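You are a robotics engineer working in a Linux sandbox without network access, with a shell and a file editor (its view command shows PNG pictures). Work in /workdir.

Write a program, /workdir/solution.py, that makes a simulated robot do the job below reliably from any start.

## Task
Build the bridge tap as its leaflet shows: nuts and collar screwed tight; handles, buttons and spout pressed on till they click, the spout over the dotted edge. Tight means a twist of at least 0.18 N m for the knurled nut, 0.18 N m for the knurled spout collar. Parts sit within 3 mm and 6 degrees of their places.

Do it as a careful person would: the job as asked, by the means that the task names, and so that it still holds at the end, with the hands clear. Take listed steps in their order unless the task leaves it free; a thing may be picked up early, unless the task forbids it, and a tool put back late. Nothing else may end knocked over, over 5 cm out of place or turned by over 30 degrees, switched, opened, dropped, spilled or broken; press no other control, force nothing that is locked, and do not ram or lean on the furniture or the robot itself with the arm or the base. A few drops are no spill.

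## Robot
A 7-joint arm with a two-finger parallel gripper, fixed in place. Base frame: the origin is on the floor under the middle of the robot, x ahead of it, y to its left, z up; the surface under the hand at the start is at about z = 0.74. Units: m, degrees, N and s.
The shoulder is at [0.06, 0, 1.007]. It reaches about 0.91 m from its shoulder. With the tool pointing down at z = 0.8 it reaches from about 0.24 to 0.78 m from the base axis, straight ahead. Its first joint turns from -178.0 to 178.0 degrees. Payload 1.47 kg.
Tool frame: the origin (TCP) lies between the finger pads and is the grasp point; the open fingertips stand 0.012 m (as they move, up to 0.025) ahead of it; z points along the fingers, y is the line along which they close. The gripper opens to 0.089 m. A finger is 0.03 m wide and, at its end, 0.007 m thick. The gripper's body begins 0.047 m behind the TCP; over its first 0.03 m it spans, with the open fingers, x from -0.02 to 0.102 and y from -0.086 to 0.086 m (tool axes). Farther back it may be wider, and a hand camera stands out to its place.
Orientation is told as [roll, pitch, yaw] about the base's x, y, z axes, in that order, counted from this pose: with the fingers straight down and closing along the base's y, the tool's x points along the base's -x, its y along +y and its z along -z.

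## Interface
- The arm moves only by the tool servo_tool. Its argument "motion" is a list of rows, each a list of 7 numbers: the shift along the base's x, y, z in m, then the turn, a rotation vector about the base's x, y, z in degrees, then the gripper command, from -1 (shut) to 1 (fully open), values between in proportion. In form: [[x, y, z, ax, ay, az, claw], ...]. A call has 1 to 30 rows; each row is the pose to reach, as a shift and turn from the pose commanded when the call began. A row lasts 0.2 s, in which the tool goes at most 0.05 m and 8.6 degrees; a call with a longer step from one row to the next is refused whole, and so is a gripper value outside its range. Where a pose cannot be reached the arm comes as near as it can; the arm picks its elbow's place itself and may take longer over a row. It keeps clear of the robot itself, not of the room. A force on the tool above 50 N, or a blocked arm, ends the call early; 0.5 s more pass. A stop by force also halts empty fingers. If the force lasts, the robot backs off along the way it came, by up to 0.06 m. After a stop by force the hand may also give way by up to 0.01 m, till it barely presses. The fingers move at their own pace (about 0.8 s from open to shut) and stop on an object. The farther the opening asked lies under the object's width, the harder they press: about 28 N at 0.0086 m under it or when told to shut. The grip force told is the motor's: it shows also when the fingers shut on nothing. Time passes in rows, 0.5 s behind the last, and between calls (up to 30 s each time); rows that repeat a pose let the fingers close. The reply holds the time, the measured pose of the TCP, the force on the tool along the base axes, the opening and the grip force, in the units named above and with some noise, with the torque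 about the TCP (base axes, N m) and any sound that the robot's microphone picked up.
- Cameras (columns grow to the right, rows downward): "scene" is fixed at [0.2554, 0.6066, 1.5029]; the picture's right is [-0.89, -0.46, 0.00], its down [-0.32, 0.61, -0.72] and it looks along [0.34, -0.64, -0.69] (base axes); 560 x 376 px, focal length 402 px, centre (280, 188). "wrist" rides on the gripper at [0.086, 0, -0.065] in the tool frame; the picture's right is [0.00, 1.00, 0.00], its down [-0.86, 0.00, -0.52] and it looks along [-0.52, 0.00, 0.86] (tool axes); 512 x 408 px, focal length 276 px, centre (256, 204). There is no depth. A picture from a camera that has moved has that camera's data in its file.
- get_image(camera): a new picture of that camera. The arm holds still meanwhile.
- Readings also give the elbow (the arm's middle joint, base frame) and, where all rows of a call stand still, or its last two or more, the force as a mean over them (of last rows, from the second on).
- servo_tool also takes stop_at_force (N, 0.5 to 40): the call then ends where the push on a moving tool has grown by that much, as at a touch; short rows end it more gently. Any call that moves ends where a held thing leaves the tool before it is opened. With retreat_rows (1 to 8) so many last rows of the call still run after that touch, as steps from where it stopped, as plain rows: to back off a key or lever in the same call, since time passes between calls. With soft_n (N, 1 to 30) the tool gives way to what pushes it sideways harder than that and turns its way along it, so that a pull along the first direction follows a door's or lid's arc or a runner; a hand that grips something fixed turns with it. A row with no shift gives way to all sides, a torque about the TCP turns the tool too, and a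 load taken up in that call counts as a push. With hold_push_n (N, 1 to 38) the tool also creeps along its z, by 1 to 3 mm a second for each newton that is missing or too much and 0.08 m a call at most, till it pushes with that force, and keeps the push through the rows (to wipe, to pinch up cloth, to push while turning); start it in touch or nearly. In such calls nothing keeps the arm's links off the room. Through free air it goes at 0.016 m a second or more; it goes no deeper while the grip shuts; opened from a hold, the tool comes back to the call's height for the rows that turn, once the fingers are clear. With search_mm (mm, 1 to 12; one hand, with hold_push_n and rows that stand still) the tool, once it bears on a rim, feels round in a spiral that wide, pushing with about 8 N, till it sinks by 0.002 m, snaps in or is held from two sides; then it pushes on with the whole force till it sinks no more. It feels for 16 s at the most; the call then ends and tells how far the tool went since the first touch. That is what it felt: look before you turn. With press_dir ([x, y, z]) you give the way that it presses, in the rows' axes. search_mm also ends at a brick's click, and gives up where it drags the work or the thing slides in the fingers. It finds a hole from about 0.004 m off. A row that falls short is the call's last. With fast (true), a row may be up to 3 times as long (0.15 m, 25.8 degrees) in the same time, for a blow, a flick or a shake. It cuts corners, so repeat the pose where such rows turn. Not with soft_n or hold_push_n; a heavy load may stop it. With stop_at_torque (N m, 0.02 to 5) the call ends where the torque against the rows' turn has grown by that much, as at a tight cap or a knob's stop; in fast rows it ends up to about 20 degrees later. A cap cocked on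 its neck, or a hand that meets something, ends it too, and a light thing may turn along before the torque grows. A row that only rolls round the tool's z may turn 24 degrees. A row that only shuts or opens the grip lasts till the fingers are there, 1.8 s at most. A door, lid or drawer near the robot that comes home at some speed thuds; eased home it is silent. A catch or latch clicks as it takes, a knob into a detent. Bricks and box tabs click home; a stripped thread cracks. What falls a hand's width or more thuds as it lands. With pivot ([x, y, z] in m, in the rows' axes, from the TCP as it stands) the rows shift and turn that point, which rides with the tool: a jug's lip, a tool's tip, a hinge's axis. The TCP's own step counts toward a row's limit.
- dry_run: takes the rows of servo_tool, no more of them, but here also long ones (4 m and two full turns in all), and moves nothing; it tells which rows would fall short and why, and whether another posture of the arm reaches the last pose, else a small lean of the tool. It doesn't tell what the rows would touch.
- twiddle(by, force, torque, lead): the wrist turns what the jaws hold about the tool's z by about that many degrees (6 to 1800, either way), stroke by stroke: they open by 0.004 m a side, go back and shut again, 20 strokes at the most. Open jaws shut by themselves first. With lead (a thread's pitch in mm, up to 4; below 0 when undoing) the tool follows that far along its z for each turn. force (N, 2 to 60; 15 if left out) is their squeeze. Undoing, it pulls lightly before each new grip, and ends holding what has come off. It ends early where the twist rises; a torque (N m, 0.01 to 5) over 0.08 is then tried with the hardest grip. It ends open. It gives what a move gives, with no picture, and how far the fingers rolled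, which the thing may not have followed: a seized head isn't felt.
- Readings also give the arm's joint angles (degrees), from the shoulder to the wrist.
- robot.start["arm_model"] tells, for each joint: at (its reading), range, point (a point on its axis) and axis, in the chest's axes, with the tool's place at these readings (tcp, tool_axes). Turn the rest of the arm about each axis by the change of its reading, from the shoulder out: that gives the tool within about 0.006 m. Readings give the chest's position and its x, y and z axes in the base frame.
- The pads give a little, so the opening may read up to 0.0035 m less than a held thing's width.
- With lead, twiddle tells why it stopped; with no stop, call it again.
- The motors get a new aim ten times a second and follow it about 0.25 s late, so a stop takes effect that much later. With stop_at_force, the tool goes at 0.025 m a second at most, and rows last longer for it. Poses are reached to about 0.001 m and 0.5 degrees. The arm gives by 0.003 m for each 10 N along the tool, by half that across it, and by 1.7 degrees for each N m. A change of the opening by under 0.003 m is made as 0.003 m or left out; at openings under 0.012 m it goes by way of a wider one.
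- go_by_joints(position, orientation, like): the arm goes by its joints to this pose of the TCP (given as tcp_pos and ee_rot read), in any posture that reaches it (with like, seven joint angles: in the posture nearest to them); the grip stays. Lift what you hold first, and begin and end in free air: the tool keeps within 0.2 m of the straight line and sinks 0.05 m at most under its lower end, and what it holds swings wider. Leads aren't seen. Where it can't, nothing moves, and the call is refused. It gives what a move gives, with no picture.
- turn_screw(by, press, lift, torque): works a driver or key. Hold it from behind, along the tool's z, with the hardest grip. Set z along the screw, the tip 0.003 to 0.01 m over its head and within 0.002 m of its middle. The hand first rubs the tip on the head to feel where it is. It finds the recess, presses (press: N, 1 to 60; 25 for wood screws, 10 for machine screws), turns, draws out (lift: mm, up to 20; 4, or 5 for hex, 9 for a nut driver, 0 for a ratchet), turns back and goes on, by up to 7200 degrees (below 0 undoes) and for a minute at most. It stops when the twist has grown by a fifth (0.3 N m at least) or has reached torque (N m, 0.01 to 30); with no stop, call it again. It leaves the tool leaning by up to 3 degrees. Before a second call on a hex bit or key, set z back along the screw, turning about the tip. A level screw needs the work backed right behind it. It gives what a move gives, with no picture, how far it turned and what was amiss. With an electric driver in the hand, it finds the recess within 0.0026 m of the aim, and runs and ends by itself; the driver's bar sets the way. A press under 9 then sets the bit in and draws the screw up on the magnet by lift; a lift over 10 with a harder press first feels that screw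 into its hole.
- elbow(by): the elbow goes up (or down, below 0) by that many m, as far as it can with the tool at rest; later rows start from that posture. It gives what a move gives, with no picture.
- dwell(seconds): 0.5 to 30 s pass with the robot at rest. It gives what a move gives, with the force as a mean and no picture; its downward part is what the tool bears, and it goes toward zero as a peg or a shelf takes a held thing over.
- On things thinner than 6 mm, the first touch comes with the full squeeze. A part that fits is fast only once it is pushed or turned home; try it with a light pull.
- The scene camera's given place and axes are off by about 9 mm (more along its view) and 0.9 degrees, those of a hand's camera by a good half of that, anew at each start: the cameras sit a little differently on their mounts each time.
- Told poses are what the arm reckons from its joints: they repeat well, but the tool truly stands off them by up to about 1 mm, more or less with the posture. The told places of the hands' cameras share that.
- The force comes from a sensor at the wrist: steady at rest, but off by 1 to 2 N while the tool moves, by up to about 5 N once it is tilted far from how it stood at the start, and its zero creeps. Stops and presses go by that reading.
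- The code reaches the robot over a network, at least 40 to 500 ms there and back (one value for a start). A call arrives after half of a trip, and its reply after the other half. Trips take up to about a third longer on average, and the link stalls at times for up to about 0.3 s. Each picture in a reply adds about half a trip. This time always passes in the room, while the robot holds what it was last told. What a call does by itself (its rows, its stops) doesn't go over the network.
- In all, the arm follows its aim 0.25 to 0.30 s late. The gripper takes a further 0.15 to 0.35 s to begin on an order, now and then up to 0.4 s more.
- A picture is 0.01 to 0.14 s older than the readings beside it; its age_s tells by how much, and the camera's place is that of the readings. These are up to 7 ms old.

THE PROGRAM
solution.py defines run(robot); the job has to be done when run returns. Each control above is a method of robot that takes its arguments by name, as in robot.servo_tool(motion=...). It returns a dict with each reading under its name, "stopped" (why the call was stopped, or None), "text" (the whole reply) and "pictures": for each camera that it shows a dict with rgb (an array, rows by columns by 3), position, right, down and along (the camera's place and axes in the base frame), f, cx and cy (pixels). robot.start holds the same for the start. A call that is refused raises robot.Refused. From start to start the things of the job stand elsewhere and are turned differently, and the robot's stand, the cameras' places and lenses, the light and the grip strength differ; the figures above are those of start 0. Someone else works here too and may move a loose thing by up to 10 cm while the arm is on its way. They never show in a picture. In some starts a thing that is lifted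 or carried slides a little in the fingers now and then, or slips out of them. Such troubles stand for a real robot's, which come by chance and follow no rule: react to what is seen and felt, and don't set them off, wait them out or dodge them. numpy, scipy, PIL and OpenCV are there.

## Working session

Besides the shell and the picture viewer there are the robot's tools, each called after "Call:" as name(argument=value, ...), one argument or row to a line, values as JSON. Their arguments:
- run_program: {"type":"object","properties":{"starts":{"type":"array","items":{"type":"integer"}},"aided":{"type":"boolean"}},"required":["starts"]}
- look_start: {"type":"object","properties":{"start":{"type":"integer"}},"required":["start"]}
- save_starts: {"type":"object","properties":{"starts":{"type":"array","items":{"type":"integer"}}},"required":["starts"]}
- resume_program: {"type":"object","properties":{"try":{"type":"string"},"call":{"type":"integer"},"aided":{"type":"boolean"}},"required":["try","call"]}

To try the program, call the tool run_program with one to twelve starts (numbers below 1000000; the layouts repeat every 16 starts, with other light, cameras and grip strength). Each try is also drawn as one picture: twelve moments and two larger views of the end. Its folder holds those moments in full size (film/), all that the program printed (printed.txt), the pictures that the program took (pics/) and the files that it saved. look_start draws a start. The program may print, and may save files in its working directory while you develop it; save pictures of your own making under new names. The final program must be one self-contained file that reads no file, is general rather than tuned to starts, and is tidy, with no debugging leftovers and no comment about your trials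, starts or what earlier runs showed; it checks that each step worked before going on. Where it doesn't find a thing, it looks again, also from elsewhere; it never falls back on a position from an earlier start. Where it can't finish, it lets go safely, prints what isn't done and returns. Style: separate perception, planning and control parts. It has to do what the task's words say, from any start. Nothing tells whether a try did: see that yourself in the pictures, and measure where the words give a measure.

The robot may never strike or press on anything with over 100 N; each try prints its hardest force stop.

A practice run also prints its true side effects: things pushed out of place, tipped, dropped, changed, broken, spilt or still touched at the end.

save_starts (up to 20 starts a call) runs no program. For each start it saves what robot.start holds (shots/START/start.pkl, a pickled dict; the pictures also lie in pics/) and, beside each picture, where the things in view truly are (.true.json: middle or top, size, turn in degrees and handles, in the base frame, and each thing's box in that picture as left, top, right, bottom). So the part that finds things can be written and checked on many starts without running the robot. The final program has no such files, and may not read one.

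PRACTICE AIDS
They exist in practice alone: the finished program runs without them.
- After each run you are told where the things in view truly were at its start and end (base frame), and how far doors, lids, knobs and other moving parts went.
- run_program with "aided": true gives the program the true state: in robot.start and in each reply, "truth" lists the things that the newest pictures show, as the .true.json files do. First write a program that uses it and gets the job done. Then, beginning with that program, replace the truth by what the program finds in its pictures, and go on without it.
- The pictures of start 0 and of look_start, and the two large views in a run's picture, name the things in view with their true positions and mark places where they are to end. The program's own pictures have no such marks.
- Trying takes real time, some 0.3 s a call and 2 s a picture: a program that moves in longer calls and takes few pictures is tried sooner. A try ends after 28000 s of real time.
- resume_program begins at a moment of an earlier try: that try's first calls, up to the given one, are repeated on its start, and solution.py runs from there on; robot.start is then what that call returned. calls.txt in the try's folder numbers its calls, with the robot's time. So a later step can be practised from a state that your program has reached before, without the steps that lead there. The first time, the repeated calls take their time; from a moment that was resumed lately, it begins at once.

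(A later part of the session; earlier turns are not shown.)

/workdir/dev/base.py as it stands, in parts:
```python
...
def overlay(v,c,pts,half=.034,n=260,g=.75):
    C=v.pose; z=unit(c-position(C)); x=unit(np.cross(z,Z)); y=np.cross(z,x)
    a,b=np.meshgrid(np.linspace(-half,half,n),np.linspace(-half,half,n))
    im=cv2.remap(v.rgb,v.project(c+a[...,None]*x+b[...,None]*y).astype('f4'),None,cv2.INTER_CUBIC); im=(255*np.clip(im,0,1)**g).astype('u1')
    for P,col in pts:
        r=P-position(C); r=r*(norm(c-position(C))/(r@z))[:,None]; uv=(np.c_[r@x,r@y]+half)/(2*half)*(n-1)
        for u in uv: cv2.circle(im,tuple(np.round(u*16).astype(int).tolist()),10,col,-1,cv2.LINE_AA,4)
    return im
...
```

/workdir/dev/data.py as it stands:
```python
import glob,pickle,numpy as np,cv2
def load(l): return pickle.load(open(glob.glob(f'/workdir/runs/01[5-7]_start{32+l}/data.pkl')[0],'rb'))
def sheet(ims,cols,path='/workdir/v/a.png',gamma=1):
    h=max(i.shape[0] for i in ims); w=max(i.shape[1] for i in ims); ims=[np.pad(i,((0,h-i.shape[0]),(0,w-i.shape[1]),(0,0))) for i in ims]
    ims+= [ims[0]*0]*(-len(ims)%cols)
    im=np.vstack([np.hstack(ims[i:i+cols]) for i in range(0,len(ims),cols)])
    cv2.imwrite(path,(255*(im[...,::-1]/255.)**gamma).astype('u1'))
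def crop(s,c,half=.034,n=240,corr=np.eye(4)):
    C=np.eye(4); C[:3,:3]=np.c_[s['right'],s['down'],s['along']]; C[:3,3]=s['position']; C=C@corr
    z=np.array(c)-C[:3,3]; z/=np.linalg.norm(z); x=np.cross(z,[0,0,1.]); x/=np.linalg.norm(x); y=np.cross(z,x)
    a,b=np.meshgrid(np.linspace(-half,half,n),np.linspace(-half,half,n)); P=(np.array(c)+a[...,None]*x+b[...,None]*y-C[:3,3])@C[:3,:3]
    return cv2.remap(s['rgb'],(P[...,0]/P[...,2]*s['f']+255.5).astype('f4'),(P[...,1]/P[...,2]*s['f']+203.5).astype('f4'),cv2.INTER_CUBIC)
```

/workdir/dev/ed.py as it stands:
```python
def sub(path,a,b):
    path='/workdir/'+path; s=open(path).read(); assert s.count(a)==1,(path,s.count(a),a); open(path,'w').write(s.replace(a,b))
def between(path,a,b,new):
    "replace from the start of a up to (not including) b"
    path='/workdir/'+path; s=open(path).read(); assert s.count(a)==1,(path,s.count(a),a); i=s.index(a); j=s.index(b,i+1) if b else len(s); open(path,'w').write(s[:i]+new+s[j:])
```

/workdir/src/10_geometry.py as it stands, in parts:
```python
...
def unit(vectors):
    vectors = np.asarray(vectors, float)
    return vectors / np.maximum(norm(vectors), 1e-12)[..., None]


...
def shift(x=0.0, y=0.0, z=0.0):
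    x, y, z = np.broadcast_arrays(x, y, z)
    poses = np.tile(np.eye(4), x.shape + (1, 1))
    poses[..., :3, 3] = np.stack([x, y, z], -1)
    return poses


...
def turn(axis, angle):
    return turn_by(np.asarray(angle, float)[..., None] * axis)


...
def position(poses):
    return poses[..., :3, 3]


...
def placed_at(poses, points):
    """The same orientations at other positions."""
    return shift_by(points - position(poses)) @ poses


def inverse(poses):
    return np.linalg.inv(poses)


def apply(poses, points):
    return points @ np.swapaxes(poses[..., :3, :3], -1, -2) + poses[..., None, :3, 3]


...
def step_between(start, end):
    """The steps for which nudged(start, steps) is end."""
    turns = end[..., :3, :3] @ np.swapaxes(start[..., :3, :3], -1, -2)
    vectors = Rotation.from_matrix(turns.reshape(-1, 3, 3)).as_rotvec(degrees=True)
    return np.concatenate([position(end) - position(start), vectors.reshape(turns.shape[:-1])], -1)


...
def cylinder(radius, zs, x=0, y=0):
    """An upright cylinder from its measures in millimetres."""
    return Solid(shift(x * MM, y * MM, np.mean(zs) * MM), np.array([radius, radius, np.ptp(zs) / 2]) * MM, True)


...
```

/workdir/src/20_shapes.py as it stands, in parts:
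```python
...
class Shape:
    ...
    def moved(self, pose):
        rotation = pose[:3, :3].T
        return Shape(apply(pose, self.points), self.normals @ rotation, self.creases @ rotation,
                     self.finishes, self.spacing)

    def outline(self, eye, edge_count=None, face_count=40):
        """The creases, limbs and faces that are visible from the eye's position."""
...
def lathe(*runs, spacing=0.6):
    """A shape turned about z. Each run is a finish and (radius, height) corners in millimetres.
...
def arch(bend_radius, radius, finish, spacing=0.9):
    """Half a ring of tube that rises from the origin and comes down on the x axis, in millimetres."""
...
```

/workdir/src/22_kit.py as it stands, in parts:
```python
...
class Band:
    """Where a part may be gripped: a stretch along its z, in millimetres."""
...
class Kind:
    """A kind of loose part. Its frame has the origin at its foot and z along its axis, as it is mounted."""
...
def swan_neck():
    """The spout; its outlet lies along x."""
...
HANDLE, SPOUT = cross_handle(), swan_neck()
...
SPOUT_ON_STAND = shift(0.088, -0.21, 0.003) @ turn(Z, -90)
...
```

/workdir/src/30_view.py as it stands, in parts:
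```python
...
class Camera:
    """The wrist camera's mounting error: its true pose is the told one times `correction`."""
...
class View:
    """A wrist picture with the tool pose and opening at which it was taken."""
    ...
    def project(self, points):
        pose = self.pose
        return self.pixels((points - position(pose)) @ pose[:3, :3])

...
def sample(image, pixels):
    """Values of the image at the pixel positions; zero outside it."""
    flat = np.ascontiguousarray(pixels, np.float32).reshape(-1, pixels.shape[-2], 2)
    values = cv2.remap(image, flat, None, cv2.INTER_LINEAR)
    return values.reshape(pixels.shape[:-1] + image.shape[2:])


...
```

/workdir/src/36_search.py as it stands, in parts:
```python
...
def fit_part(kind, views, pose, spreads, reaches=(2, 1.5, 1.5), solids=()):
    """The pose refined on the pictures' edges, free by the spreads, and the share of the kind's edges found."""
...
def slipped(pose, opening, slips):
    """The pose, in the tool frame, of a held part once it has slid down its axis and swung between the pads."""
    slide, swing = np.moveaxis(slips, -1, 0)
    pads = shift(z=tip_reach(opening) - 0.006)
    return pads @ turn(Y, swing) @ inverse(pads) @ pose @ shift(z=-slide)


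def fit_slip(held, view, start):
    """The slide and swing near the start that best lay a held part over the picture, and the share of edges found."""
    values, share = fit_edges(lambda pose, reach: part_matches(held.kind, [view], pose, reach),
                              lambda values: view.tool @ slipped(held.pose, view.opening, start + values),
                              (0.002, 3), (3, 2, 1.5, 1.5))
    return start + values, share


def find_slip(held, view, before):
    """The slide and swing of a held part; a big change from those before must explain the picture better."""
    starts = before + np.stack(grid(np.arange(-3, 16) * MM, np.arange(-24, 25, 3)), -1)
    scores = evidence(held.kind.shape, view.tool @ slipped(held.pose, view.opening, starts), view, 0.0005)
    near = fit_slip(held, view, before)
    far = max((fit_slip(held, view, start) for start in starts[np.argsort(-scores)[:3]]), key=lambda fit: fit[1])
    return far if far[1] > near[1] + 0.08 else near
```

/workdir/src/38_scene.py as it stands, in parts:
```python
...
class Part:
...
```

Call:
run_program(
  starts=[50,55,56],
  aided=true,
)

```text
start 50: the program ran to its end; ended at 644 s after 267 calls; force stops 0; side effects: none; picture: runs/020_start50/film.png
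truly, at the start (base frame, m): valve seat middle [0.597, 0.212, 0.757], turned -136.0 degrees; red tap cartridge middle [0.579, -0.286, 0.779], turned 89.0 degrees; valve shroud middle [0.624, 0.13, 0.765], turned -162.0 degrees; valve seat middle [0.597, -0.222, 0.757], turned 11.0 degrees; blue tap cartridge middle [0.519, 0.242, 0.779], turned -178.0 degrees; valve shroud middle [0.734, -0.059, 0.765], turned -179.0 degrees; spout bush middle [0.788, 0.125, 0.746], turned -120.0 degrees; knurled nut middle [0.566, 0.305, 0.758], turned -5.0 degrees; cross handle middle [0.646, 0.279, 0.766], turned 145.0 degrees; red index button middle [0.524, -0.34, 0.76], turned -29.0 degrees; knurled nut middle [0.533, -0.032, 0.758], turned 142.0 degrees; cross handle middle [0.645, -0.315, 0.766], turned -90.0 degrees; blue index button middle [0.518, 0.107, 0.76], turned -29.0 degrees; knurled spout collar middle [0.528, 0.177, 0.762], turned 130.0 degrees; swan neck spout middle [0.728, -0.315, 0.863], turned 0.0 degrees
truly, at the end (base frame, m): valve seat middle [0.597, 0.212, 0.757], turned -136.0 degrees; red tap cartridge middle [0.579, -0.286, 0.779], turned 89.0 degrees; valve shroud middle [0.624, 0.13, 0.765], turned -162.0 degrees; valve seat middle [0.597, -0.222, 0.757], turned 11.0 degrees; blue tap cartridge middle [0.519, 0.242, 0.779], turned -178.0 degrees; valve shroud middle [0.734, -0.059, 0.765], turned -180.0 degrees; knurled nut middle [0.566, 0.305, 0.758], turned -5.0 degrees; cross handle middle [0.646, 0.279, 0.766], turned 145.0 degrees; red index button middle [0.524, -0.34, 0.76], turned -29.0 degrees; knurled nut middle [0.533, -0.032, 0.758], turned 142.0 degrees; cross handle middle [0.645, -0.315, 0.766], turned -90.0 degrees; blue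 index button middle [0.518, 0.107, 0.76], turned -29.0 degrees; knurled spout collar middle [0.64, -0.05, 0.876], turned 109.0 degrees; swan neck spout middle [0.585, -0.05, 0.955], turned -90.0 degrees; tap body middle [0.64, -0.05, 0.814], turned -90.0 degrees; tap kit board middle [0.64, -0.05, 0.808], turned -90.0 degrees
mounted 3 retries 0 []

start 55: the program ran to its end; ended at 453 s after 229 calls; force stops 0; side effects: none; picture: runs/020_start55/film.png
truly, at the start (base frame, m): valve seat middle [0.476, -0.268, 0.757], turned 83.0 degrees; red tap cartridge middle [0.273, -0.605, 0.779], turned 24.0 degrees; valve shroud middle [0.537, -0.346, 0.765], turned -72.0 degrees; valve seat middle [0.34, -0.63, 0.757], turned -39.0 degrees; blue tap cartridge middle [0.655, -0.132, 0.752], turned 136.0 degrees; valve shroud middle [0.559, -0.521, 0.765], turned -34.0 degrees; spout bush middle [0.575, -0.452, 0.758], turned -110.0 degrees; knurled nut middle [0.584, -0.209, 0.758], turned 135.0 degrees; cross handle middle [0.608, -0.304, 0.766], turned -135.0 degrees; red index button middle [0.232, -0.447, 0.748], turned -166.0 degrees; knurled nut middle [0.13, -0.732, 0.756], turned 109.0 degrees; cross handle middle [0.233, -0.679, 0.766], turned -135.0 degrees; blue index button middle [0.525, -0.138, 0.748], turned -11.0 degrees; knurled spout collar middle [0.672, -0.354, 0.762], turned -135.0 degrees; swan neck spout middle [0.292, -0.738, 0.863], turned -45.0 degrees; tap body middle [0.417, -0.488, 0.814], turned -135.0 degrees
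truly, at the end (base frame, m): valve seat middle [0.476, -0.268, 0.757], turned 83.0 degrees; red tap cartridge middle [0.273, -0.605, 0.779], turned 24.0 degrees; valve shroud middle [0.537, -0.347, 0.765], turned -72.0 degrees; blue tap cartridge middle [0.655, -0.132, 0.752], turned 136.0 degrees; valve shroud middle [0.559, -0.521, 0.765], turned -34.0 degrees; knurled nut middle [0.584, -0.209, 0.758], turned 135.0 degrees; cross handle middle [0.608, -0.304, 0.766], turned -135.0 degrees; red index button middle [0.232, -0.447, 0.748], turned -166.0 degrees; knurled nut middle [0.13, -0.732, 0.756], turned 108.0 degrees; cross handle middle [0.233, -0.679, 0.766], turned -135.0 degrees; blue index button middle [0.525, -0.138, 0.748], turned -11.0 degrees; knurled spout collar middle [0.417, -0.488, 0.876], turned -169.0 degrees; swan neck spout middle [0.379, -0.449, 0.955], turned -135.0 degrees; tap body middle [0.417, -0.488, 0.814], turned -135.0 degrees; tap kit board middle [0.417, -0.488, 0.808], turned -135.0 degrees; tap leaflet middle [0.624, -0.676, 0.873], turned -134.0 degrees
mounted 3 retries 0 []

start 56: the program ran to its end; ended at 537 s after 269 calls; force stops 0; side effects: none; picture: runs/020_start56/film.png
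truly, at the start (base frame, m): valve seat middle [0.539, 0.153, 0.757], turned -138.0 degrees; red tap cartridge middle [0.668, -0.194, 0.779], turned -65.0 degrees; valve shroud middle [0.645, 0.185, 0.765], turned -90.0 degrees; valve seat middle [0.797, -0.059, 0.745], turned -43.0 degrees; blue tap cartridge middle [0.54, 0.247, 0.779], turned -120.0 degrees; valve shroud middle [0.782, -0.276, 0.76], turned 77.0 degrees; spout bush middle [0.735, 0.113, 0.758], turned -43.0 degrees; knurled nut middle [0.61, 0.258, 0.758], turned 100.0 degrees; cross handle middle [0.534, 0.005, 0.766], turned -122.0 degrees; red index button middle [0.535, -0.184, 0.76], turned -56.0 degrees; knurled nut middle [0.52, -0.12, 0.758], turned -28.0 degrees; cross handle middle [0.647, -0.28, 0.766], turned -99.0 degrees; blue index button middle [0.675, 0.255, 0.76], turned -107.0 degrees; knurled spout collar middle [0.725, 0.275, 0.762], turned -90.0 degrees; swan neck spout middle [0.728, -0.265, 0.863], turned 0.0 degrees; tap body middle [0.64, 0.0, 0.814], turned -90.0 degrees
truly, at the end (base frame, m): valve seat middle [0.539, 0.153, 0.757], turned -138.0 degrees; red tap cartridge middle [0.668, -0.194, 0.779], turned -65.0 degrees; valve shroud middle [0.645, 0.185, 0.765], turned -90.0 degrees; valve seat middle [0.797, -0.059, 0.745], turned -43.0 degrees; blue tap cartridge middle [0.54, 0.247, 0.779], turned -120.0 degrees; valve shroud middle [0.783, -0.276, 0.76], turned 77.0 degrees; knurled nut middle [0.61, 0.258, 0.758], turned 100.0 degrees; cross handle middle [0.534, 0.005, 0.766], turned -122.0 degrees; red index button middle [0.535, -0.184, 0.76], turned -56.0 degrees; knurled nut middle [0.52, -0.12, 0.758], turned -28.0 degrees; cross handle middle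 [0.647, -0.28, 0.766], turned -99.0 degrees; blue index button middle [0.675, 0.255, 0.76], turned -107.0 degrees; knurled spout collar middle [0.64, 0.0, 0.876], turned 166.0 degrees; swan neck spout middle [0.58, -0.001, 0.953], turned -90.0 degrees; tap body middle [0.64, 0.0, 0.814], turned -90.0 degrees; tap kit board middle [0.64, 0.0, 0.808], turned -90.0 degrees
mounted 3 retries 0 []
```

```bash
cd /workdir; for s in 50 55 56; do echo == $s; sed -n '/hover_over(spout bush/,$p' runs/020_start$s/log.txt | grep -v "inspect\|confirm\|upright\|locate_body" | cut -c1-150; done
```

```text
== 50
#112 232s hover_over(spout bush (middle)) -> [639.5 -49.7 896.2] t180 y-75 
#120 251s feel_down(0.0107, 0.0015) -> True tcp [639.9 -49.  907.1] w22.0 F[0. 0. 0.]
       press tcp [639.9 -49.  906.9] w22.0 F[0. 1. 8.] [0.01, 0.01, -0.01]
       press tcp [639.5 -48.9 904.7] w22.0 F[ 2.  0. 11.] [0.02, -0.06, -0.01]
       press tcp [639.5 -48.9 904.7] w22.0 F[ 1.  1. 14.] [0.0, 0.02, -0.01]
       press tcp [639.6 -49.3 903.1] w22.0 F[ 1.  0. 18.] [0.03, -0.02, 0.0]
       press tcp [639.6 -49.3 903.1] w22.0 F[-1.  0. 21.] [0.01, 0.06, 0.0]
       press tcp [639.3 -49.2 901.4] w22.0 F[-0.  0. 24.] [0.0, 0.05, -0.02]
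       press tcp [639.3 -49.2 901.4] w22.0 F[-2.  0. 28.] [0.03, 0.13, 0.0]
       press tcp [639.4 -49.3 901.3] w22.0 F[-1.  0. 33.] [0.0, 0.13, 0.0]
       press tcp [639.4 -49.3 901.3] w22.0 F[ 1. -0.  1.] [0.04, 0.0, -0.01]
#129 269s press(32, 0.8932) -> False tcp [639.4 -49.3 901.3] w22.0 F[ 1. -0.  1.]
#135 283s feel_down(0.0270) -> True tcp [639.9 -50.  907.5] w0.0 F[-0. -0.  0.]
       press tcp [639.7 -50.1 907.4] w0.0 F[0. 0. 9.] [0.05, -0.02, -0.01]
       press tcp [639.7 -50.  907.3] w0.0 F[-0.  0. 15.] [0.09, -0.02, -0.03]
       press tcp [639.7 -50.1 907.3] w0.0 F[-1.  0. 21.] [0.03, 0.04, -0.01]
       press tcp [639.6 -50.1 907.2] w0.0 F[-1.  0. 27.] [0.07, 0.05, -0.01]
       press tcp [639.7 -50.2 907.2] w0.0 F[-3.  0. 33.] [0.05, 0.04, -0.01]
       press tcp [639.6 -50.1 907.1] w0.0 F[-0. -0. 39.] [0.07, 0.01, 0.0]
       press tcp [639.6 -50.1 907.1] w0.0 F[-1. -0. 40.] [0.12, 0.03, 0.01]
       press tcp [639.7 -50.  907.5] w0.0 F[-0. -0.  1.] [0.03, 0.04, 0.01]
#143 300s press(40, 0.8972) -> False tcp [639.7 -50.  907.5] w0.0 F[-0. -0.  1.]
top 0.007340997987610565
    verify true spout bush d[ 0.5 -0.3  6.9] tilt 0 z [0.871, 0.883]
mounted: spout bush (middle)
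#174 362s grip(spout collar, <g w36/50 lean 0>) ->  tcp [527.7 178.  784.7] w35.6 F[ 0.  0. -0.]
    locate_held [-0.   0.  -0.3  0.   0.   0. ] ref [ 0.5 -0.5] true knurled spout collar d[-0.  -1.3 -0.3] tilt 0 z [0.915, 0.936]
#181 374s hover_over(spout collar (middle)) -> [639.3 -49.5 898.2] t180 y-75 
#189 392s feel_down(0.0133, 0.0015) -> True tcp [639.9 -49.1 903.2] w35.6 F[ 1.  0. -0.]
   #193 twiddle the twist at the wrist rose to the torque asked for [] 10.0
#193 496s screw(0.2600, 1.5000, 8) -> 3.2500 tcp [640.4 -49.7 899.3] w53.2 F[-0.  0. -0.]
    verify true spout bush d[ 0.7 -0.5  0.5] tilt 0 z [0.871, 0.883]
mounted: spout collar (middle)
#214 531s slanted(<spout [ 728.  -314.2  862.1] tilt 0 >, [639.3 -49.5 847.1] t0 y-180) -> <g w20/34 lean 45> 
#228 564s grip(spout, <g w20/34 lean 45>) ->  tcp [ 720.  -259.7  872.4] w20.0 F[-0. -0. -0.]
    locate_held [-1.5 -0.   1.7 -0.  -1.3 -0. ] ref [0.6 0.9] true swan neck spout d[-0.8 -0.8  0.9] tilt 1 z [0.928, 1.146]
#236 579s hover_over(spout (middle)) -> [639.4 -42.  965.3] t136 y90 
#244 599s feel_down(0.0440, 0.0015) -> True tcp [639.8 -42.6 998.3] w20.0 F[ 0. -1. -2.]
       press tcp [638.7 -42.4 992.7] w20.0 F[ 2. -1. -3.] [-0.03, -0.35, 0.02]
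       press tcp [639.1 -42.2 987.2] w20.0 F[ 2. -1. -3.] [-0.13, -0.34, 0.04]
       press tcp [639.  -42.2 981.8] w20.0 F[ 2. -1. -3.] [-0.08, -0.39, 0.01]
       press tcp [638.8 -42.3 975.9] w20.0 F[ 2. -1. -2.] [-0.05, -0.42, 0.05]
       press tcp [639.3 -42.3 969.9] w20.0 F[ 2. -1. -2.] [0.02, -0.28, 0.01]
       press tcp [639.4 -42.4 965.1] w20.0 F[ 1. -0.  0.] [-0.02, -0.29, 0.03]
       press tcp [639.3 -42.3 965. ] w20.0 F[ 0. -0.  8.] [-0.01, -0.14, 0.01]
       press tcp [639.4 -42.3 965. ] w20.0 F[ 0. -1. 13.] [-0.19, -0.11, -0.03]
       press tcp [639.6 -42.4 964.9] w20.0 F[ 0.  0. 20.] [-0.11, -0.09, -0.03]
       press tcp [639.5 -42.1 964.8] w20.0 F[-0. -0. 25.] [-0.21, -0.07, -0.01]
   #255 servo_tool None ['heard: snap'] 
       press tcp [639.1 -42.1 963.8] w20.0 F[-0. -0. 29.] [-0.16, -0.19, -0.01]
       press tcp [639.2 -42.2 963.8] w20.0 F[-1. -1. -1.] [-0.18, -0.23, 0.01]
#256 624s press(32, 0.9623) -> True tcp [639.2 -42.2 963.8] w20.0 F[-1. -1. -1.]
    verify true swan neck spout d[-0.4 -0.4 -0.6] tilt 0 z [0.846, 1.063]
mounted: spout (middle)
== 55
#80 123s hover_over(spout bush (middle)) -> [ 417.6 -487.9  896.1] t180 y-60 
#88 137s feel_down(0.0096, 0.0015) -> True tcp [ 417.8 -487.9  906.2] w22.1 F[-1. -0. -0.]
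       press tcp [ 417.8 -487.9  906.1] w22.1 F[-2.  1.  9.] [0.04, -0.04, -0.01]
       press tcp [ 417.5 -487.6  905.5] w22.1 F[-2.  2. 14.] [0.06, -0.04, 0.0]
       press tcp [ 417.6 -487.7  901.9] w22.1 F[-1. -1. 16.] [0.12, -0.03, 0.0]
       press tcp [ 417.6 -487.7  901.8] w22.1 F[-1.  1. 20.] [0.12, -0.03, -0.02]
       press tcp [ 417.5 -487.8  901.1] w22.1 F[-1.  1. 25.] [0.16, -0.07, -0.03]
       press tcp [ 417.6 -487.9  901.1] w22.1 F[-3.  2. 33.] [0.11, -0.13, 0.0]
       press tcp [ 417.6 -488.   901.1] w22.1 F[-1.  0.  0.] [0.03, -0.08, 0.01]
#95 150s press(32, 0.8931) -> False tcp [ 417.6 -488.   901.1] w22.1 F[-1.  0.  0.]
#102 162s feel_down(0.0270) -> True tcp [ 416.8 -487.6  907.2] w0.0 F[-1.  0.  1.]
       press tcp [ 416.8 -487.7  907.1] w0.0 F[-2.  1.  9.] [0.08, -0.05, 0.01]
       press tcp [ 417.  -487.7  907. ] w0.0 F[-2.  1. 15.] [0.07, -0.09, 0.0]
       press tcp [ 416.9 -487.7  907. ] w0.0 F[-3.  2. 21.] [0.11, -0.03, 0.04]
       press tcp [ 416.9 -487.7  906.9] w0.0 F[-2.  2. 27.] [0.11, -0.04, 0.02]
       press tcp [ 416.9 -487.7  906.9] w0.0 F[-2.  2. 33.] [0.1, -0.04, 0.0]
       press tcp [ 416.9 -487.7  906.8] w0.0 F[-3.  2. 39.] [0.11, -0.02, 0.03]
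       press tcp [ 416.9 -487.8  906.8] w0.0 F[-4.  4. 42.] [0.15, 0.0, 0.03]
       press tcp [ 417.  -487.8  907.1] w0.0 F[-1. -0.  2.] [0.12, -0.07, 0.0]
#110 175s press(40, 0.8970) -> False tcp [ 417.  -487.8  907.1] w0.0 F[-1. -0.  2.]
top 0.007120463707843028
    verify true spout bush d[ 0.4 -0.1  7.1] tilt 0 z [0.871, 0.883]
mounted: spout bush (middle)
#141 221s grip(spout collar, <g w36/50 lean 0>) ->  tcp [ 671.4 -353.2  784.5] w34.7 F[-1. -0. -0.]
    locate_held [0.  0.  0.5 0.  0.  0. ] ref [ 0.3 -0.3] true knurled spout collar d[ 0.3 -0.3  0. ] tilt 0 z [0.915, 0.936]
#148 230s hover_over(spout collar (middle)) -> [ 417.7 -488.2  898.8] t180 y-30 
#156 244s feel_down(0.0138, 0.0015) -> True tcp [ 417.3 -487.6  903. ] w34.7 F[-0. -1.  0.]
   #160 twiddle the twist at the wrist rose to the torque asked for [] 1.0
#160 345s screw(0.2600, 1.5000, 8) -> 3.2500 tcp [ 417.8 -488.3  900.5] w52.4 F[-1. -1. -0.]
    verify true spout bush d[0.3 0.2 0.6] tilt 0 z [0.871, 0.883]
mounted: spout collar (middle)
#182 370s slanted(<spout [ 293.3 -737.   861.1] tilt 0 >, [ 417.7 -488.2  846.9] t0 y135) -> <g w20/34 lean 45> 
#197 398s grip(spout, <g w20/34 lean 45>) ->  tcp [ 325.8 -693.6  869.9] w20.0 F[ 0. -1.  0.]
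    locate_held [ 2.1 -0.  -2.2  0.   1.7  0. ] ref [-0.  -0.8] true swan neck spout d[0.4 0.4 3.5] tilt 1 z [0.929, 1.148]
#205 409s hover_over(spout (middle)) -> [ 423.7 -482.3  964.5] t133 y45 
#214 430s feel_down(0.0438, 0.0015) -> False tcp [ 424.  -482.   962.3] w20.0 F[-0. -1. -2.]
       press tcp [ 423.7 -481.8  961.9] w20.0 F[-0. -1.  6.] [0.0, -0.16, -0.03]
       press tcp [ 424.  -481.5  961.7] w20.0 F[ 0. -1. 12.] [-0.01, -0.13, -0.05]
   #217 servo_tool None ['heard: snap'] 
       press tcp [ 422.7 -481.6  960.9] w20.0 F[-2.  1. 18.] [-0.11, -0.28, -0.03]
       press tcp [ 422.7 -481.7  960.9] w20.0 F[-3.  2. -0.] [0.01, -0.35, 0.0]
#218 437s press(32, 0.9615) -> True tcp [ 422.7 -481.7  960.9] w20.0 F[-3.  2. -0.]
    verify true swan neck spout d[-0.7  1.  -0.4] tilt 0 z [0.846, 1.063]
mounted: spout (middle)
== 56
#84 143s hover_over(spout bush (middle)) -> [639.8  -0.1 895.7] t180 y-30 
#92 157s feel_down(0.0112, 0.0015) -> True tcp [639.6   0.  905.9] w22.0 F[ 0. -0.  1.]
       press tcp [639.3   0.  904.6] w22.0 F[ 1. -0.  8.] [0.02, -0.04, 0.0]
       press tcp [639.3  -0.2 904. ] w22.0 F[ 1. -0.  8.] [0.03, -0.04, -0.02]
       press tcp [639.3  -0.2 903.5] w22.0 F[ 0. -0. 14.] [0.01, -0.01, -0.01]
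       press tcp [639.3   0.  901.9] w22.0 F[ 0. -0. 19.] [-0.06, 0.01, -0.03]
       press tcp [639.3   0.  901.9] w22.0 F[-1. -0. 22.] [-0.04, 0.04, -0.03]
       press tcp [639.6   0.  900.6] w22.0 F[ 1. -0. 25.] [-0.06, 0.03, -0.05]
       press tcp [639.5   0.  900.6] w22.0 F[ 0.  0. 27.] [-0.08, 0.06, -0.04]
       press tcp [639.6   0.  900.6] w22.0 F[-1. -0. 34.] [-0.17, 0.13, -0.2]
       press tcp [639.6   0.  900.6] w22.0 F[ 0. -0.  1.] [-0.02, 0.0, -0.02]
#101 173s press(32, 0.8927) -> False tcp [639.6   0.  900.6] w22.0 F[ 0. -0.  1.]
#108 186s feel_down(0.0270) -> True tcp [639.6   0.  906.9] w0.0 F[-0.  0.  1.]
       press tcp [639.5  -0.1 906.8] w0.0 F[ 0. -0.  9.] [0.02, 0.0, 0.0]
       press tcp [639.6  -0.1 906.7] w0.0 F[-0. -0. 15.] [-0.03, 0.02, -0.02]
       press tcp [639.5  -0.1 906.6] w0.0 F[-1. -0. 21.] [0.01, 0.08, 0.01]
       press tcp [639.5  -0.1 906.6] w0.0 F[ 0. -0. 27.] [-0.03, 0.02, 0.0]
       press tcp [639.5   0.  906.6] w0.0 F[-1. -0. 34.] [-0.02, 0.05, 0.01]
       press tcp [639.6  -0.1 906.5] w0.0 F[-3.  0. 40.] [-0.04, 0.07, 0.0]
       press tcp [639.5  -0.1 906.5] w0.0 F[-1. -0. 41.] [-0.02, 0.03, 0.01]
       press tcp [639.6  -0.1 906.9] w0.0 F[0. 0. 2.] [-0.02, -0.03, -0.01]
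#116 200s press(40, 0.8967) -> False tcp [639.6  -0.1 906.9] w0.0 F[0. 0. 2.]
top 0.007185812502369049
    verify true spout bush d[0.2 0.1 7.3] tilt 0 z [0.871, 0.883]
mounted: spout bush (middle)
#135 227s restanding(<spout collar [724.7 274.8 762.2] tilt 0 llar:198 roud:81>) -> (<g w36/50 lean 0>, [ 469.1 -321.1  739.6] t0 y-140) 
#148 252s grip(spout collar, <g w36/50 lean 0>) ->  tcp [725.7 273.8 778.9] w35.6 F[0. 0. 0.]
#156 268s feel_down(0.0086) -> True tcp [ 468.8 -320.8  767.2] w35.6 F[0. 0. 1.]
#158 272s put_down([ 469.1 -321.1  739.6] t0 y-140) ->  tcp [ 468.8 -320.9  817.2] w50.0 F[-0.  0.  0.]
#181 307s grip(spout collar, <g w36/50 lean 0>) ->  tcp [ 469.1 -321.6  772. ] w36.0 F[ 0. -0.  0.]
    locate_held [-0.   0.  -0.1  0.   0.   0. ] ref [ 0.  -0.8] true knurled spout collar d[-0.   0.1  0.7] tilt 0 z [0.915, 0.937]
#187 315s hover_over(spout collar (middle)) -> [639.9  -0.  898. ] t180 y75 
#195 330s feel_down(0.0132, 0.0015) -> True tcp [640.   -0.4 902.6] w36.0 F[-0. -0.  0.]
   #199 twiddle the twist at the wrist rose to the torque asked for [] 0.0
#199 424s screw(0.2600, 1.5000, 8) -> 3.2500 tcp [639.7  -1.  899.6] w54.4 F[ 0.  0. -0.]
    verify true knurled spout collar d[ 0.1  0.  -0.1] tilt 0 z [0.866, 0.887]
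mounted: spout collar (middle)
#220 453s slanted(<spout [ 727.9 -264.3  860.7] tilt 0 >, [639.9  -0.  846.7] t0 y-180) -> <g w20/34 lean 45>  cpu4
#236 482s grip(spout, <g w20/34 lean 45>) ->  tcp [ 719.9 -210.7  869.5] w20.0 F[ 0.  1. -0.]
    locate_held [-0.9 -0.   2.  -0.  -1.1 -0. ] ref [-0.2 -0.6] true swan neck spout d[-0.   0.   4.8] tilt 1 z [0.929, 1.148]
#244 494s hover_over(spout (middle)) -> [639.3   6.9 965.4] t136 y90 
#250 508s feel_down(0.0438, 0.0015) -> True tcp [639.5   6.1 998.8] w20.0 F[ 0.  0. -2.]
       press tcp [638.9   5.8 993. ] w20.0 F[ 2. -1. -2.] [-0.14, -0.36, 0.02]
       press tcp [638.8   5.8 987. ] w20.0 F[ 3. -1. -1.] [-0.13, -0.39, 0.01]
       press tcp [638.9   6.3 983. ] w20.0 F[ 3. -1.  2.] [-0.14, -0.38, -0.02]
       press tcp [639.3   6.  977.1] w20.0 F[ 3. -1. -2.] [-0.14, -0.41, 0.0]
       press tcp [638.8   6.3 971.5] w20.0 F[ 3. -1. -1.] [-0.13, -0.44, 0.01]
       press tcp [638.7   6.5 965.2] w20.0 F[ 3. -1. -2.] [-0.11, -0.45, -0.01]
       press tcp [638.8   6.4 962. ] w20.0 F[ 2. -1.  3.] [-0.15, -0.32, 0.0]
       press tcp [638.9   6.1 962.1] w20.0 F[ 1. -1.  1.] [-0.17, -0.14, 0.0]
#258 522s press(32, 0.9624) -> False tcp [638.9   6.1 962.1] w20.0 F[ 1. -1.  1.]
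    verify true swan neck spout d[-5.3 -0.1 -2.2] tilt 3 z [0.842, 1.065]
mounted: spout (middle)
```

```bash
cd /workdir/dev; ls ../runs/020_start50 ../runs/020_start50/film; cat > t_x.py <<'E'
from base import *
d=pickle.load(open('runs/020_start56/data.pkl','rb')); ims=[]
sh=[s for s in d['shots'] if s['step']==14]
print([s['tag'] for s in sh])
for s in [sh[0],sh[1],sh[4],sh[5]]:
    cam=Camera(); cam.correction=s['corr']; v=View(s,cam,s['tool'],s['opening']); im=s['rgb'].copy()
    T=v.tool@s['held'][1] if s['held'] else s['body']@SPOUT_ON_STAND
    o=SPOUT.shape.outline(position(inverse(T)@v.pose))
    for u in v.project(apply(T,o.points))[::2]: cv2.circle(im,tuple((u*16).round().astype(int).tolist()),10,(0,255,0),-1,cv2.LINE_AA,4)
    ims.append(im)
sheet(ims,2)
E
OMP_NUM_THREADS=1 python3 t_x.py
```

```text
../runs/020_start50:
calls.txt
data.pkl
film
film.png
log.txt
pics
printed.txt
solution.py

../runs/020_start50/film:
00_0s.png
01_26s.png
02_52s.png
03_77s.png
04_119s.png
05_150s.png
06_201s.png
07_253s.png
08_317s.png
09_422s.png
10_539s.png
11_644s.png
['find/inspect', 'find/inspect', 'find/inspect', 'pick/confirm', 'pick/note_grip', 'hover_over', 'verify', 'verify']
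```

View /workdir/v/a.png

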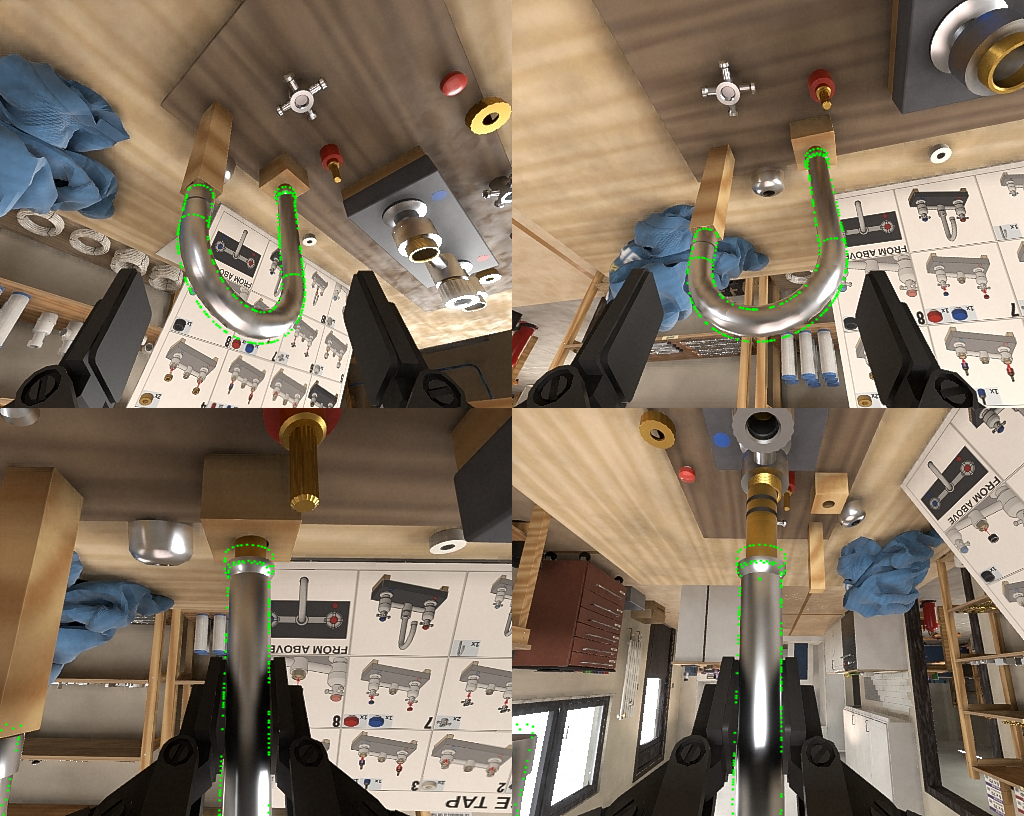

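View /workdir/runs/020_start50/film.png

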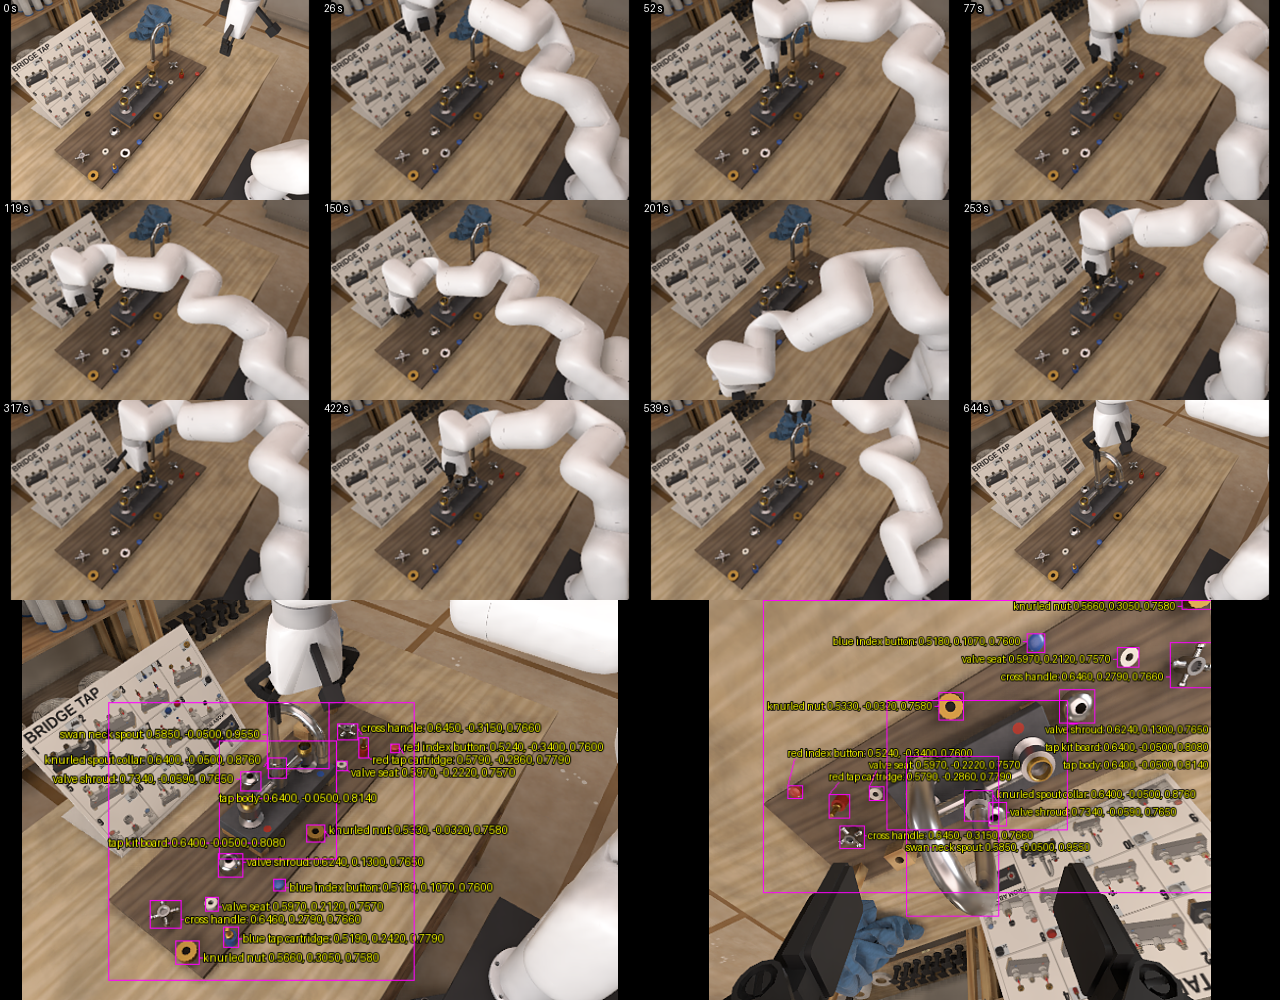

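```bash
cd /workdir/dev; cat > t_x.py <<'E'
from base import *
ims=[]
for st in (56,50):
  d=pickle.load(open(f'runs/020_start{st}/data.pkl','rb'))
  sh=[s for s in d['shots'] if s['step']==14]
  print([t for t in sh[0]['truth'] if 'spout' in t['name'] and 'swan' in t['name']])
  for s,loc,half in [(sh[5],(0,0,.03),.04),(sh[4],(0,0,.04),.03),(sh[1],(.055,0,.17),.08)]:
    cam=Camera(); cam.correction=s['corr']; v=View(s,cam,s['tool'],s['opening']); im=s['rgb'].copy()
    T=v.tool@s['held'][1] if 'hover' in s['tag'] else s['body']@SPOUT_ON_STAND
    o=SPOUT.shape.outline(position(inverse(T)@v.pose))
    ticks=np.array([(x,0,z) for z in np.arange(0,.07,.005) for x in (-.014,.014)])
    ims.append(overlay(v,apply(T,np.array([loc]))[0],[(apply(T,o.points)[::2],(0,255,0)),(apply(T,ticks),(255,0,255))],half,400))
sheet(ims,3)
E
OMP_NUM_THREADS=1 python3 t_x.py
```

```text
[{'name': 'swan neck spout', 'centre': [0.728, -0.265, 0.863], 'size': [0.024, 0.134, 0.217], 'yaw': 0.0, 'tilt': 0, 'foot_top_z': [0.755, 0.972]}]
[{'name': 'swan neck spout', 'centre': [0.728, -0.315, 0.863], 'size': [0.024, 0.134, 0.217], 'yaw': 0.0, 'tilt': 0, 'foot_top_z': [0.755, 0.972]}]
```

View /workdir/v/a.png

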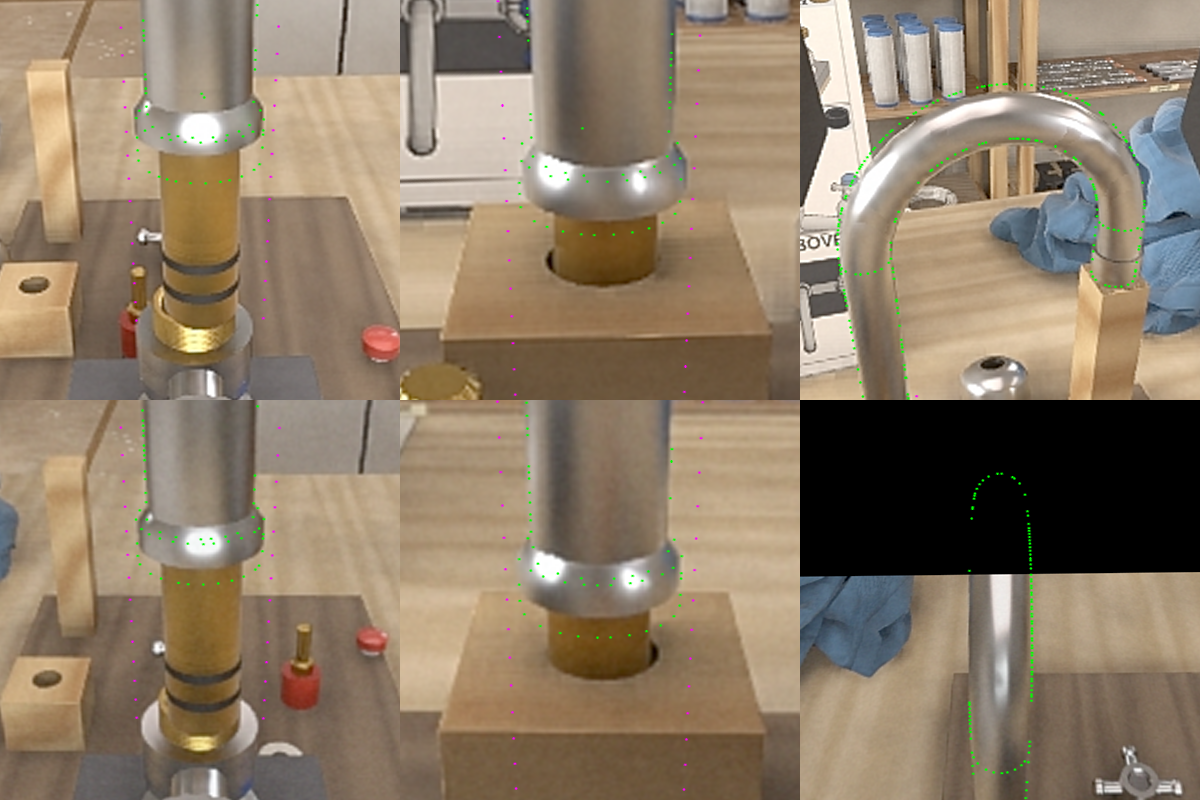

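```bash
cd /workdir/dev; python3 - <<'E'
from ed import *
between('src/22_kit.py','def swan_neck','\n\nSEAT =','''def swan_neck():
    """The spout; its outlet lies along x."""
    shape = (lathe((BRASS, (0, 0), (8, 0), (8, 42)),
                   (CHROME, (10.4, 42), (11.6, 43.8), (12, 46), (11.6, 48.2), (10, 50), (10, 150)), spacing=0.9)
             + arch(55, 10, CHROME).moved(shift(z=150 * MM))
             + lathe((CHROME, (0, 122), (10, 122), (10, 150)), spacing=0.9).moved(shift(110 * MM)))
    bends = [cylinder(10, (-12, 12)).moved(shift(55 * MM, 0, 150 * MM) @ turn(Y, angle) @ shift(-55 * MM))
             for angle in range(10, 180, 20)]
    return Kind("spout", shape, [cylinder(11, (0, 150)), cylinder(11, (122, 150), x=110)] + bends,
                [Band(10, 55, 165)], period=360)
''')
E
cat > t_x.py <<'E'
from base import *
for st in (50,55,56):
  d=pickle.load(open(f'runs/020_start{st}/data.pkl','rb'))
  sh=[s for s in d['shots'] if s['step']==14]
  cam=Camera(); cam.correction=sh[0]['corr']; V=[View(s,cam,s['tool'],s['opening']) for s in sh]
  T0=sh[0]['body']@SPOUT_ON_STAND; t=[t for t in sh[0]['truth'] if 'swan' in t['name']][0]
  T,share=fit_part(SPOUT,V[:4],T0,[.004]*3+[2]*3,(8,5,3,2,1.5)); print(st,'fit',step_between(T0,T)*[1e3,1e3,1e3,1,1,1],share,position(T),t['centre'])
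  T=placed_at(T,position(T)*[1,1,0]+position(T0)*Z)
  H=inverse(V[4].tool)@T; held=Part(SPOUT,H); ref,s0=fit_slip(held,V[4],np.zeros(2)); now,s1=find_slip(held,V[5],ref); print('  slip',ref*[1e3,1],now*[1e3,1],s0,s1)
  for v,P in ((V[4],T),(V[5],V[5].tool@slipped(H,.02,now-ref))):
    e=position(inverse(P)@v.pose); f=unit(e*[1,1,0]); z=np.arange(-4,52)*MM
    c=sample(v.rgb,v.project(apply(P,f*.008+z[:,None]*Z))[None])[0]
    print('  ',''.join('B' if r>1.5*b and r>.3 else '.' if r<.33 else 'c' for r,g,b in c))
print('   '+'    0....5....0....5....0....5....0....5....0....5....0')
E
OMP_NUM_THREADS=1 python3 t_x.py
```

```text
50 fit [ 0.482 -0.247 -0.641  0.018 -0.122 -0.254] 0.46388665 [ 0.728 -0.26   0.754] [0.728, -0.315, 0.863]
  slip [-0.378  1.44 ] [-0.319  2.328] 0.24499822 0.45602727
   .BBBBBBBBBBBBBBBBBBBBBBBBBBBBBBBBBB....BBBBBBBBBBcccccBB
   ...BBBBBBBBB...........BBBBBBBBBBBBBBBBBBBBBBBcccccccccc
55 fit [-0.342 -0.516 -0.736 -0.32   0.069  0.196] 0.46992958 [ 0.331 -0.699  0.754] [0.292, -0.738, 0.863]
  slip [-0.327  1.231] [0.179 1.35 ] 0.2926324 0.49015084
   ........................BBBBBBBBBBB...BBBBBBBBBBcccc....
   cc....................BBBBBBBBBBBBBBBBBBBBBBBccccccccccc
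56 fit [-0.686 -0.437 -0.332  0.015  0.031 -0.552] 0.5624642 [ 0.728 -0.21   0.754] [0.728, -0.265, 0.863]
  slip [0.192 0.919] [0.239 1.015] 0.3563318 0.33370233
   ..........BBBBBBBBBBBBBBBBBBBBBBBB.....BBBBBBBBcccccc.BB
   BBBBcBBBBBBB..BBBBB..BBBBBBBBBBBBBBBBBBBBBBBBccccccccccc
       0....5....0....5....0....5....0....5....0....5....0
```

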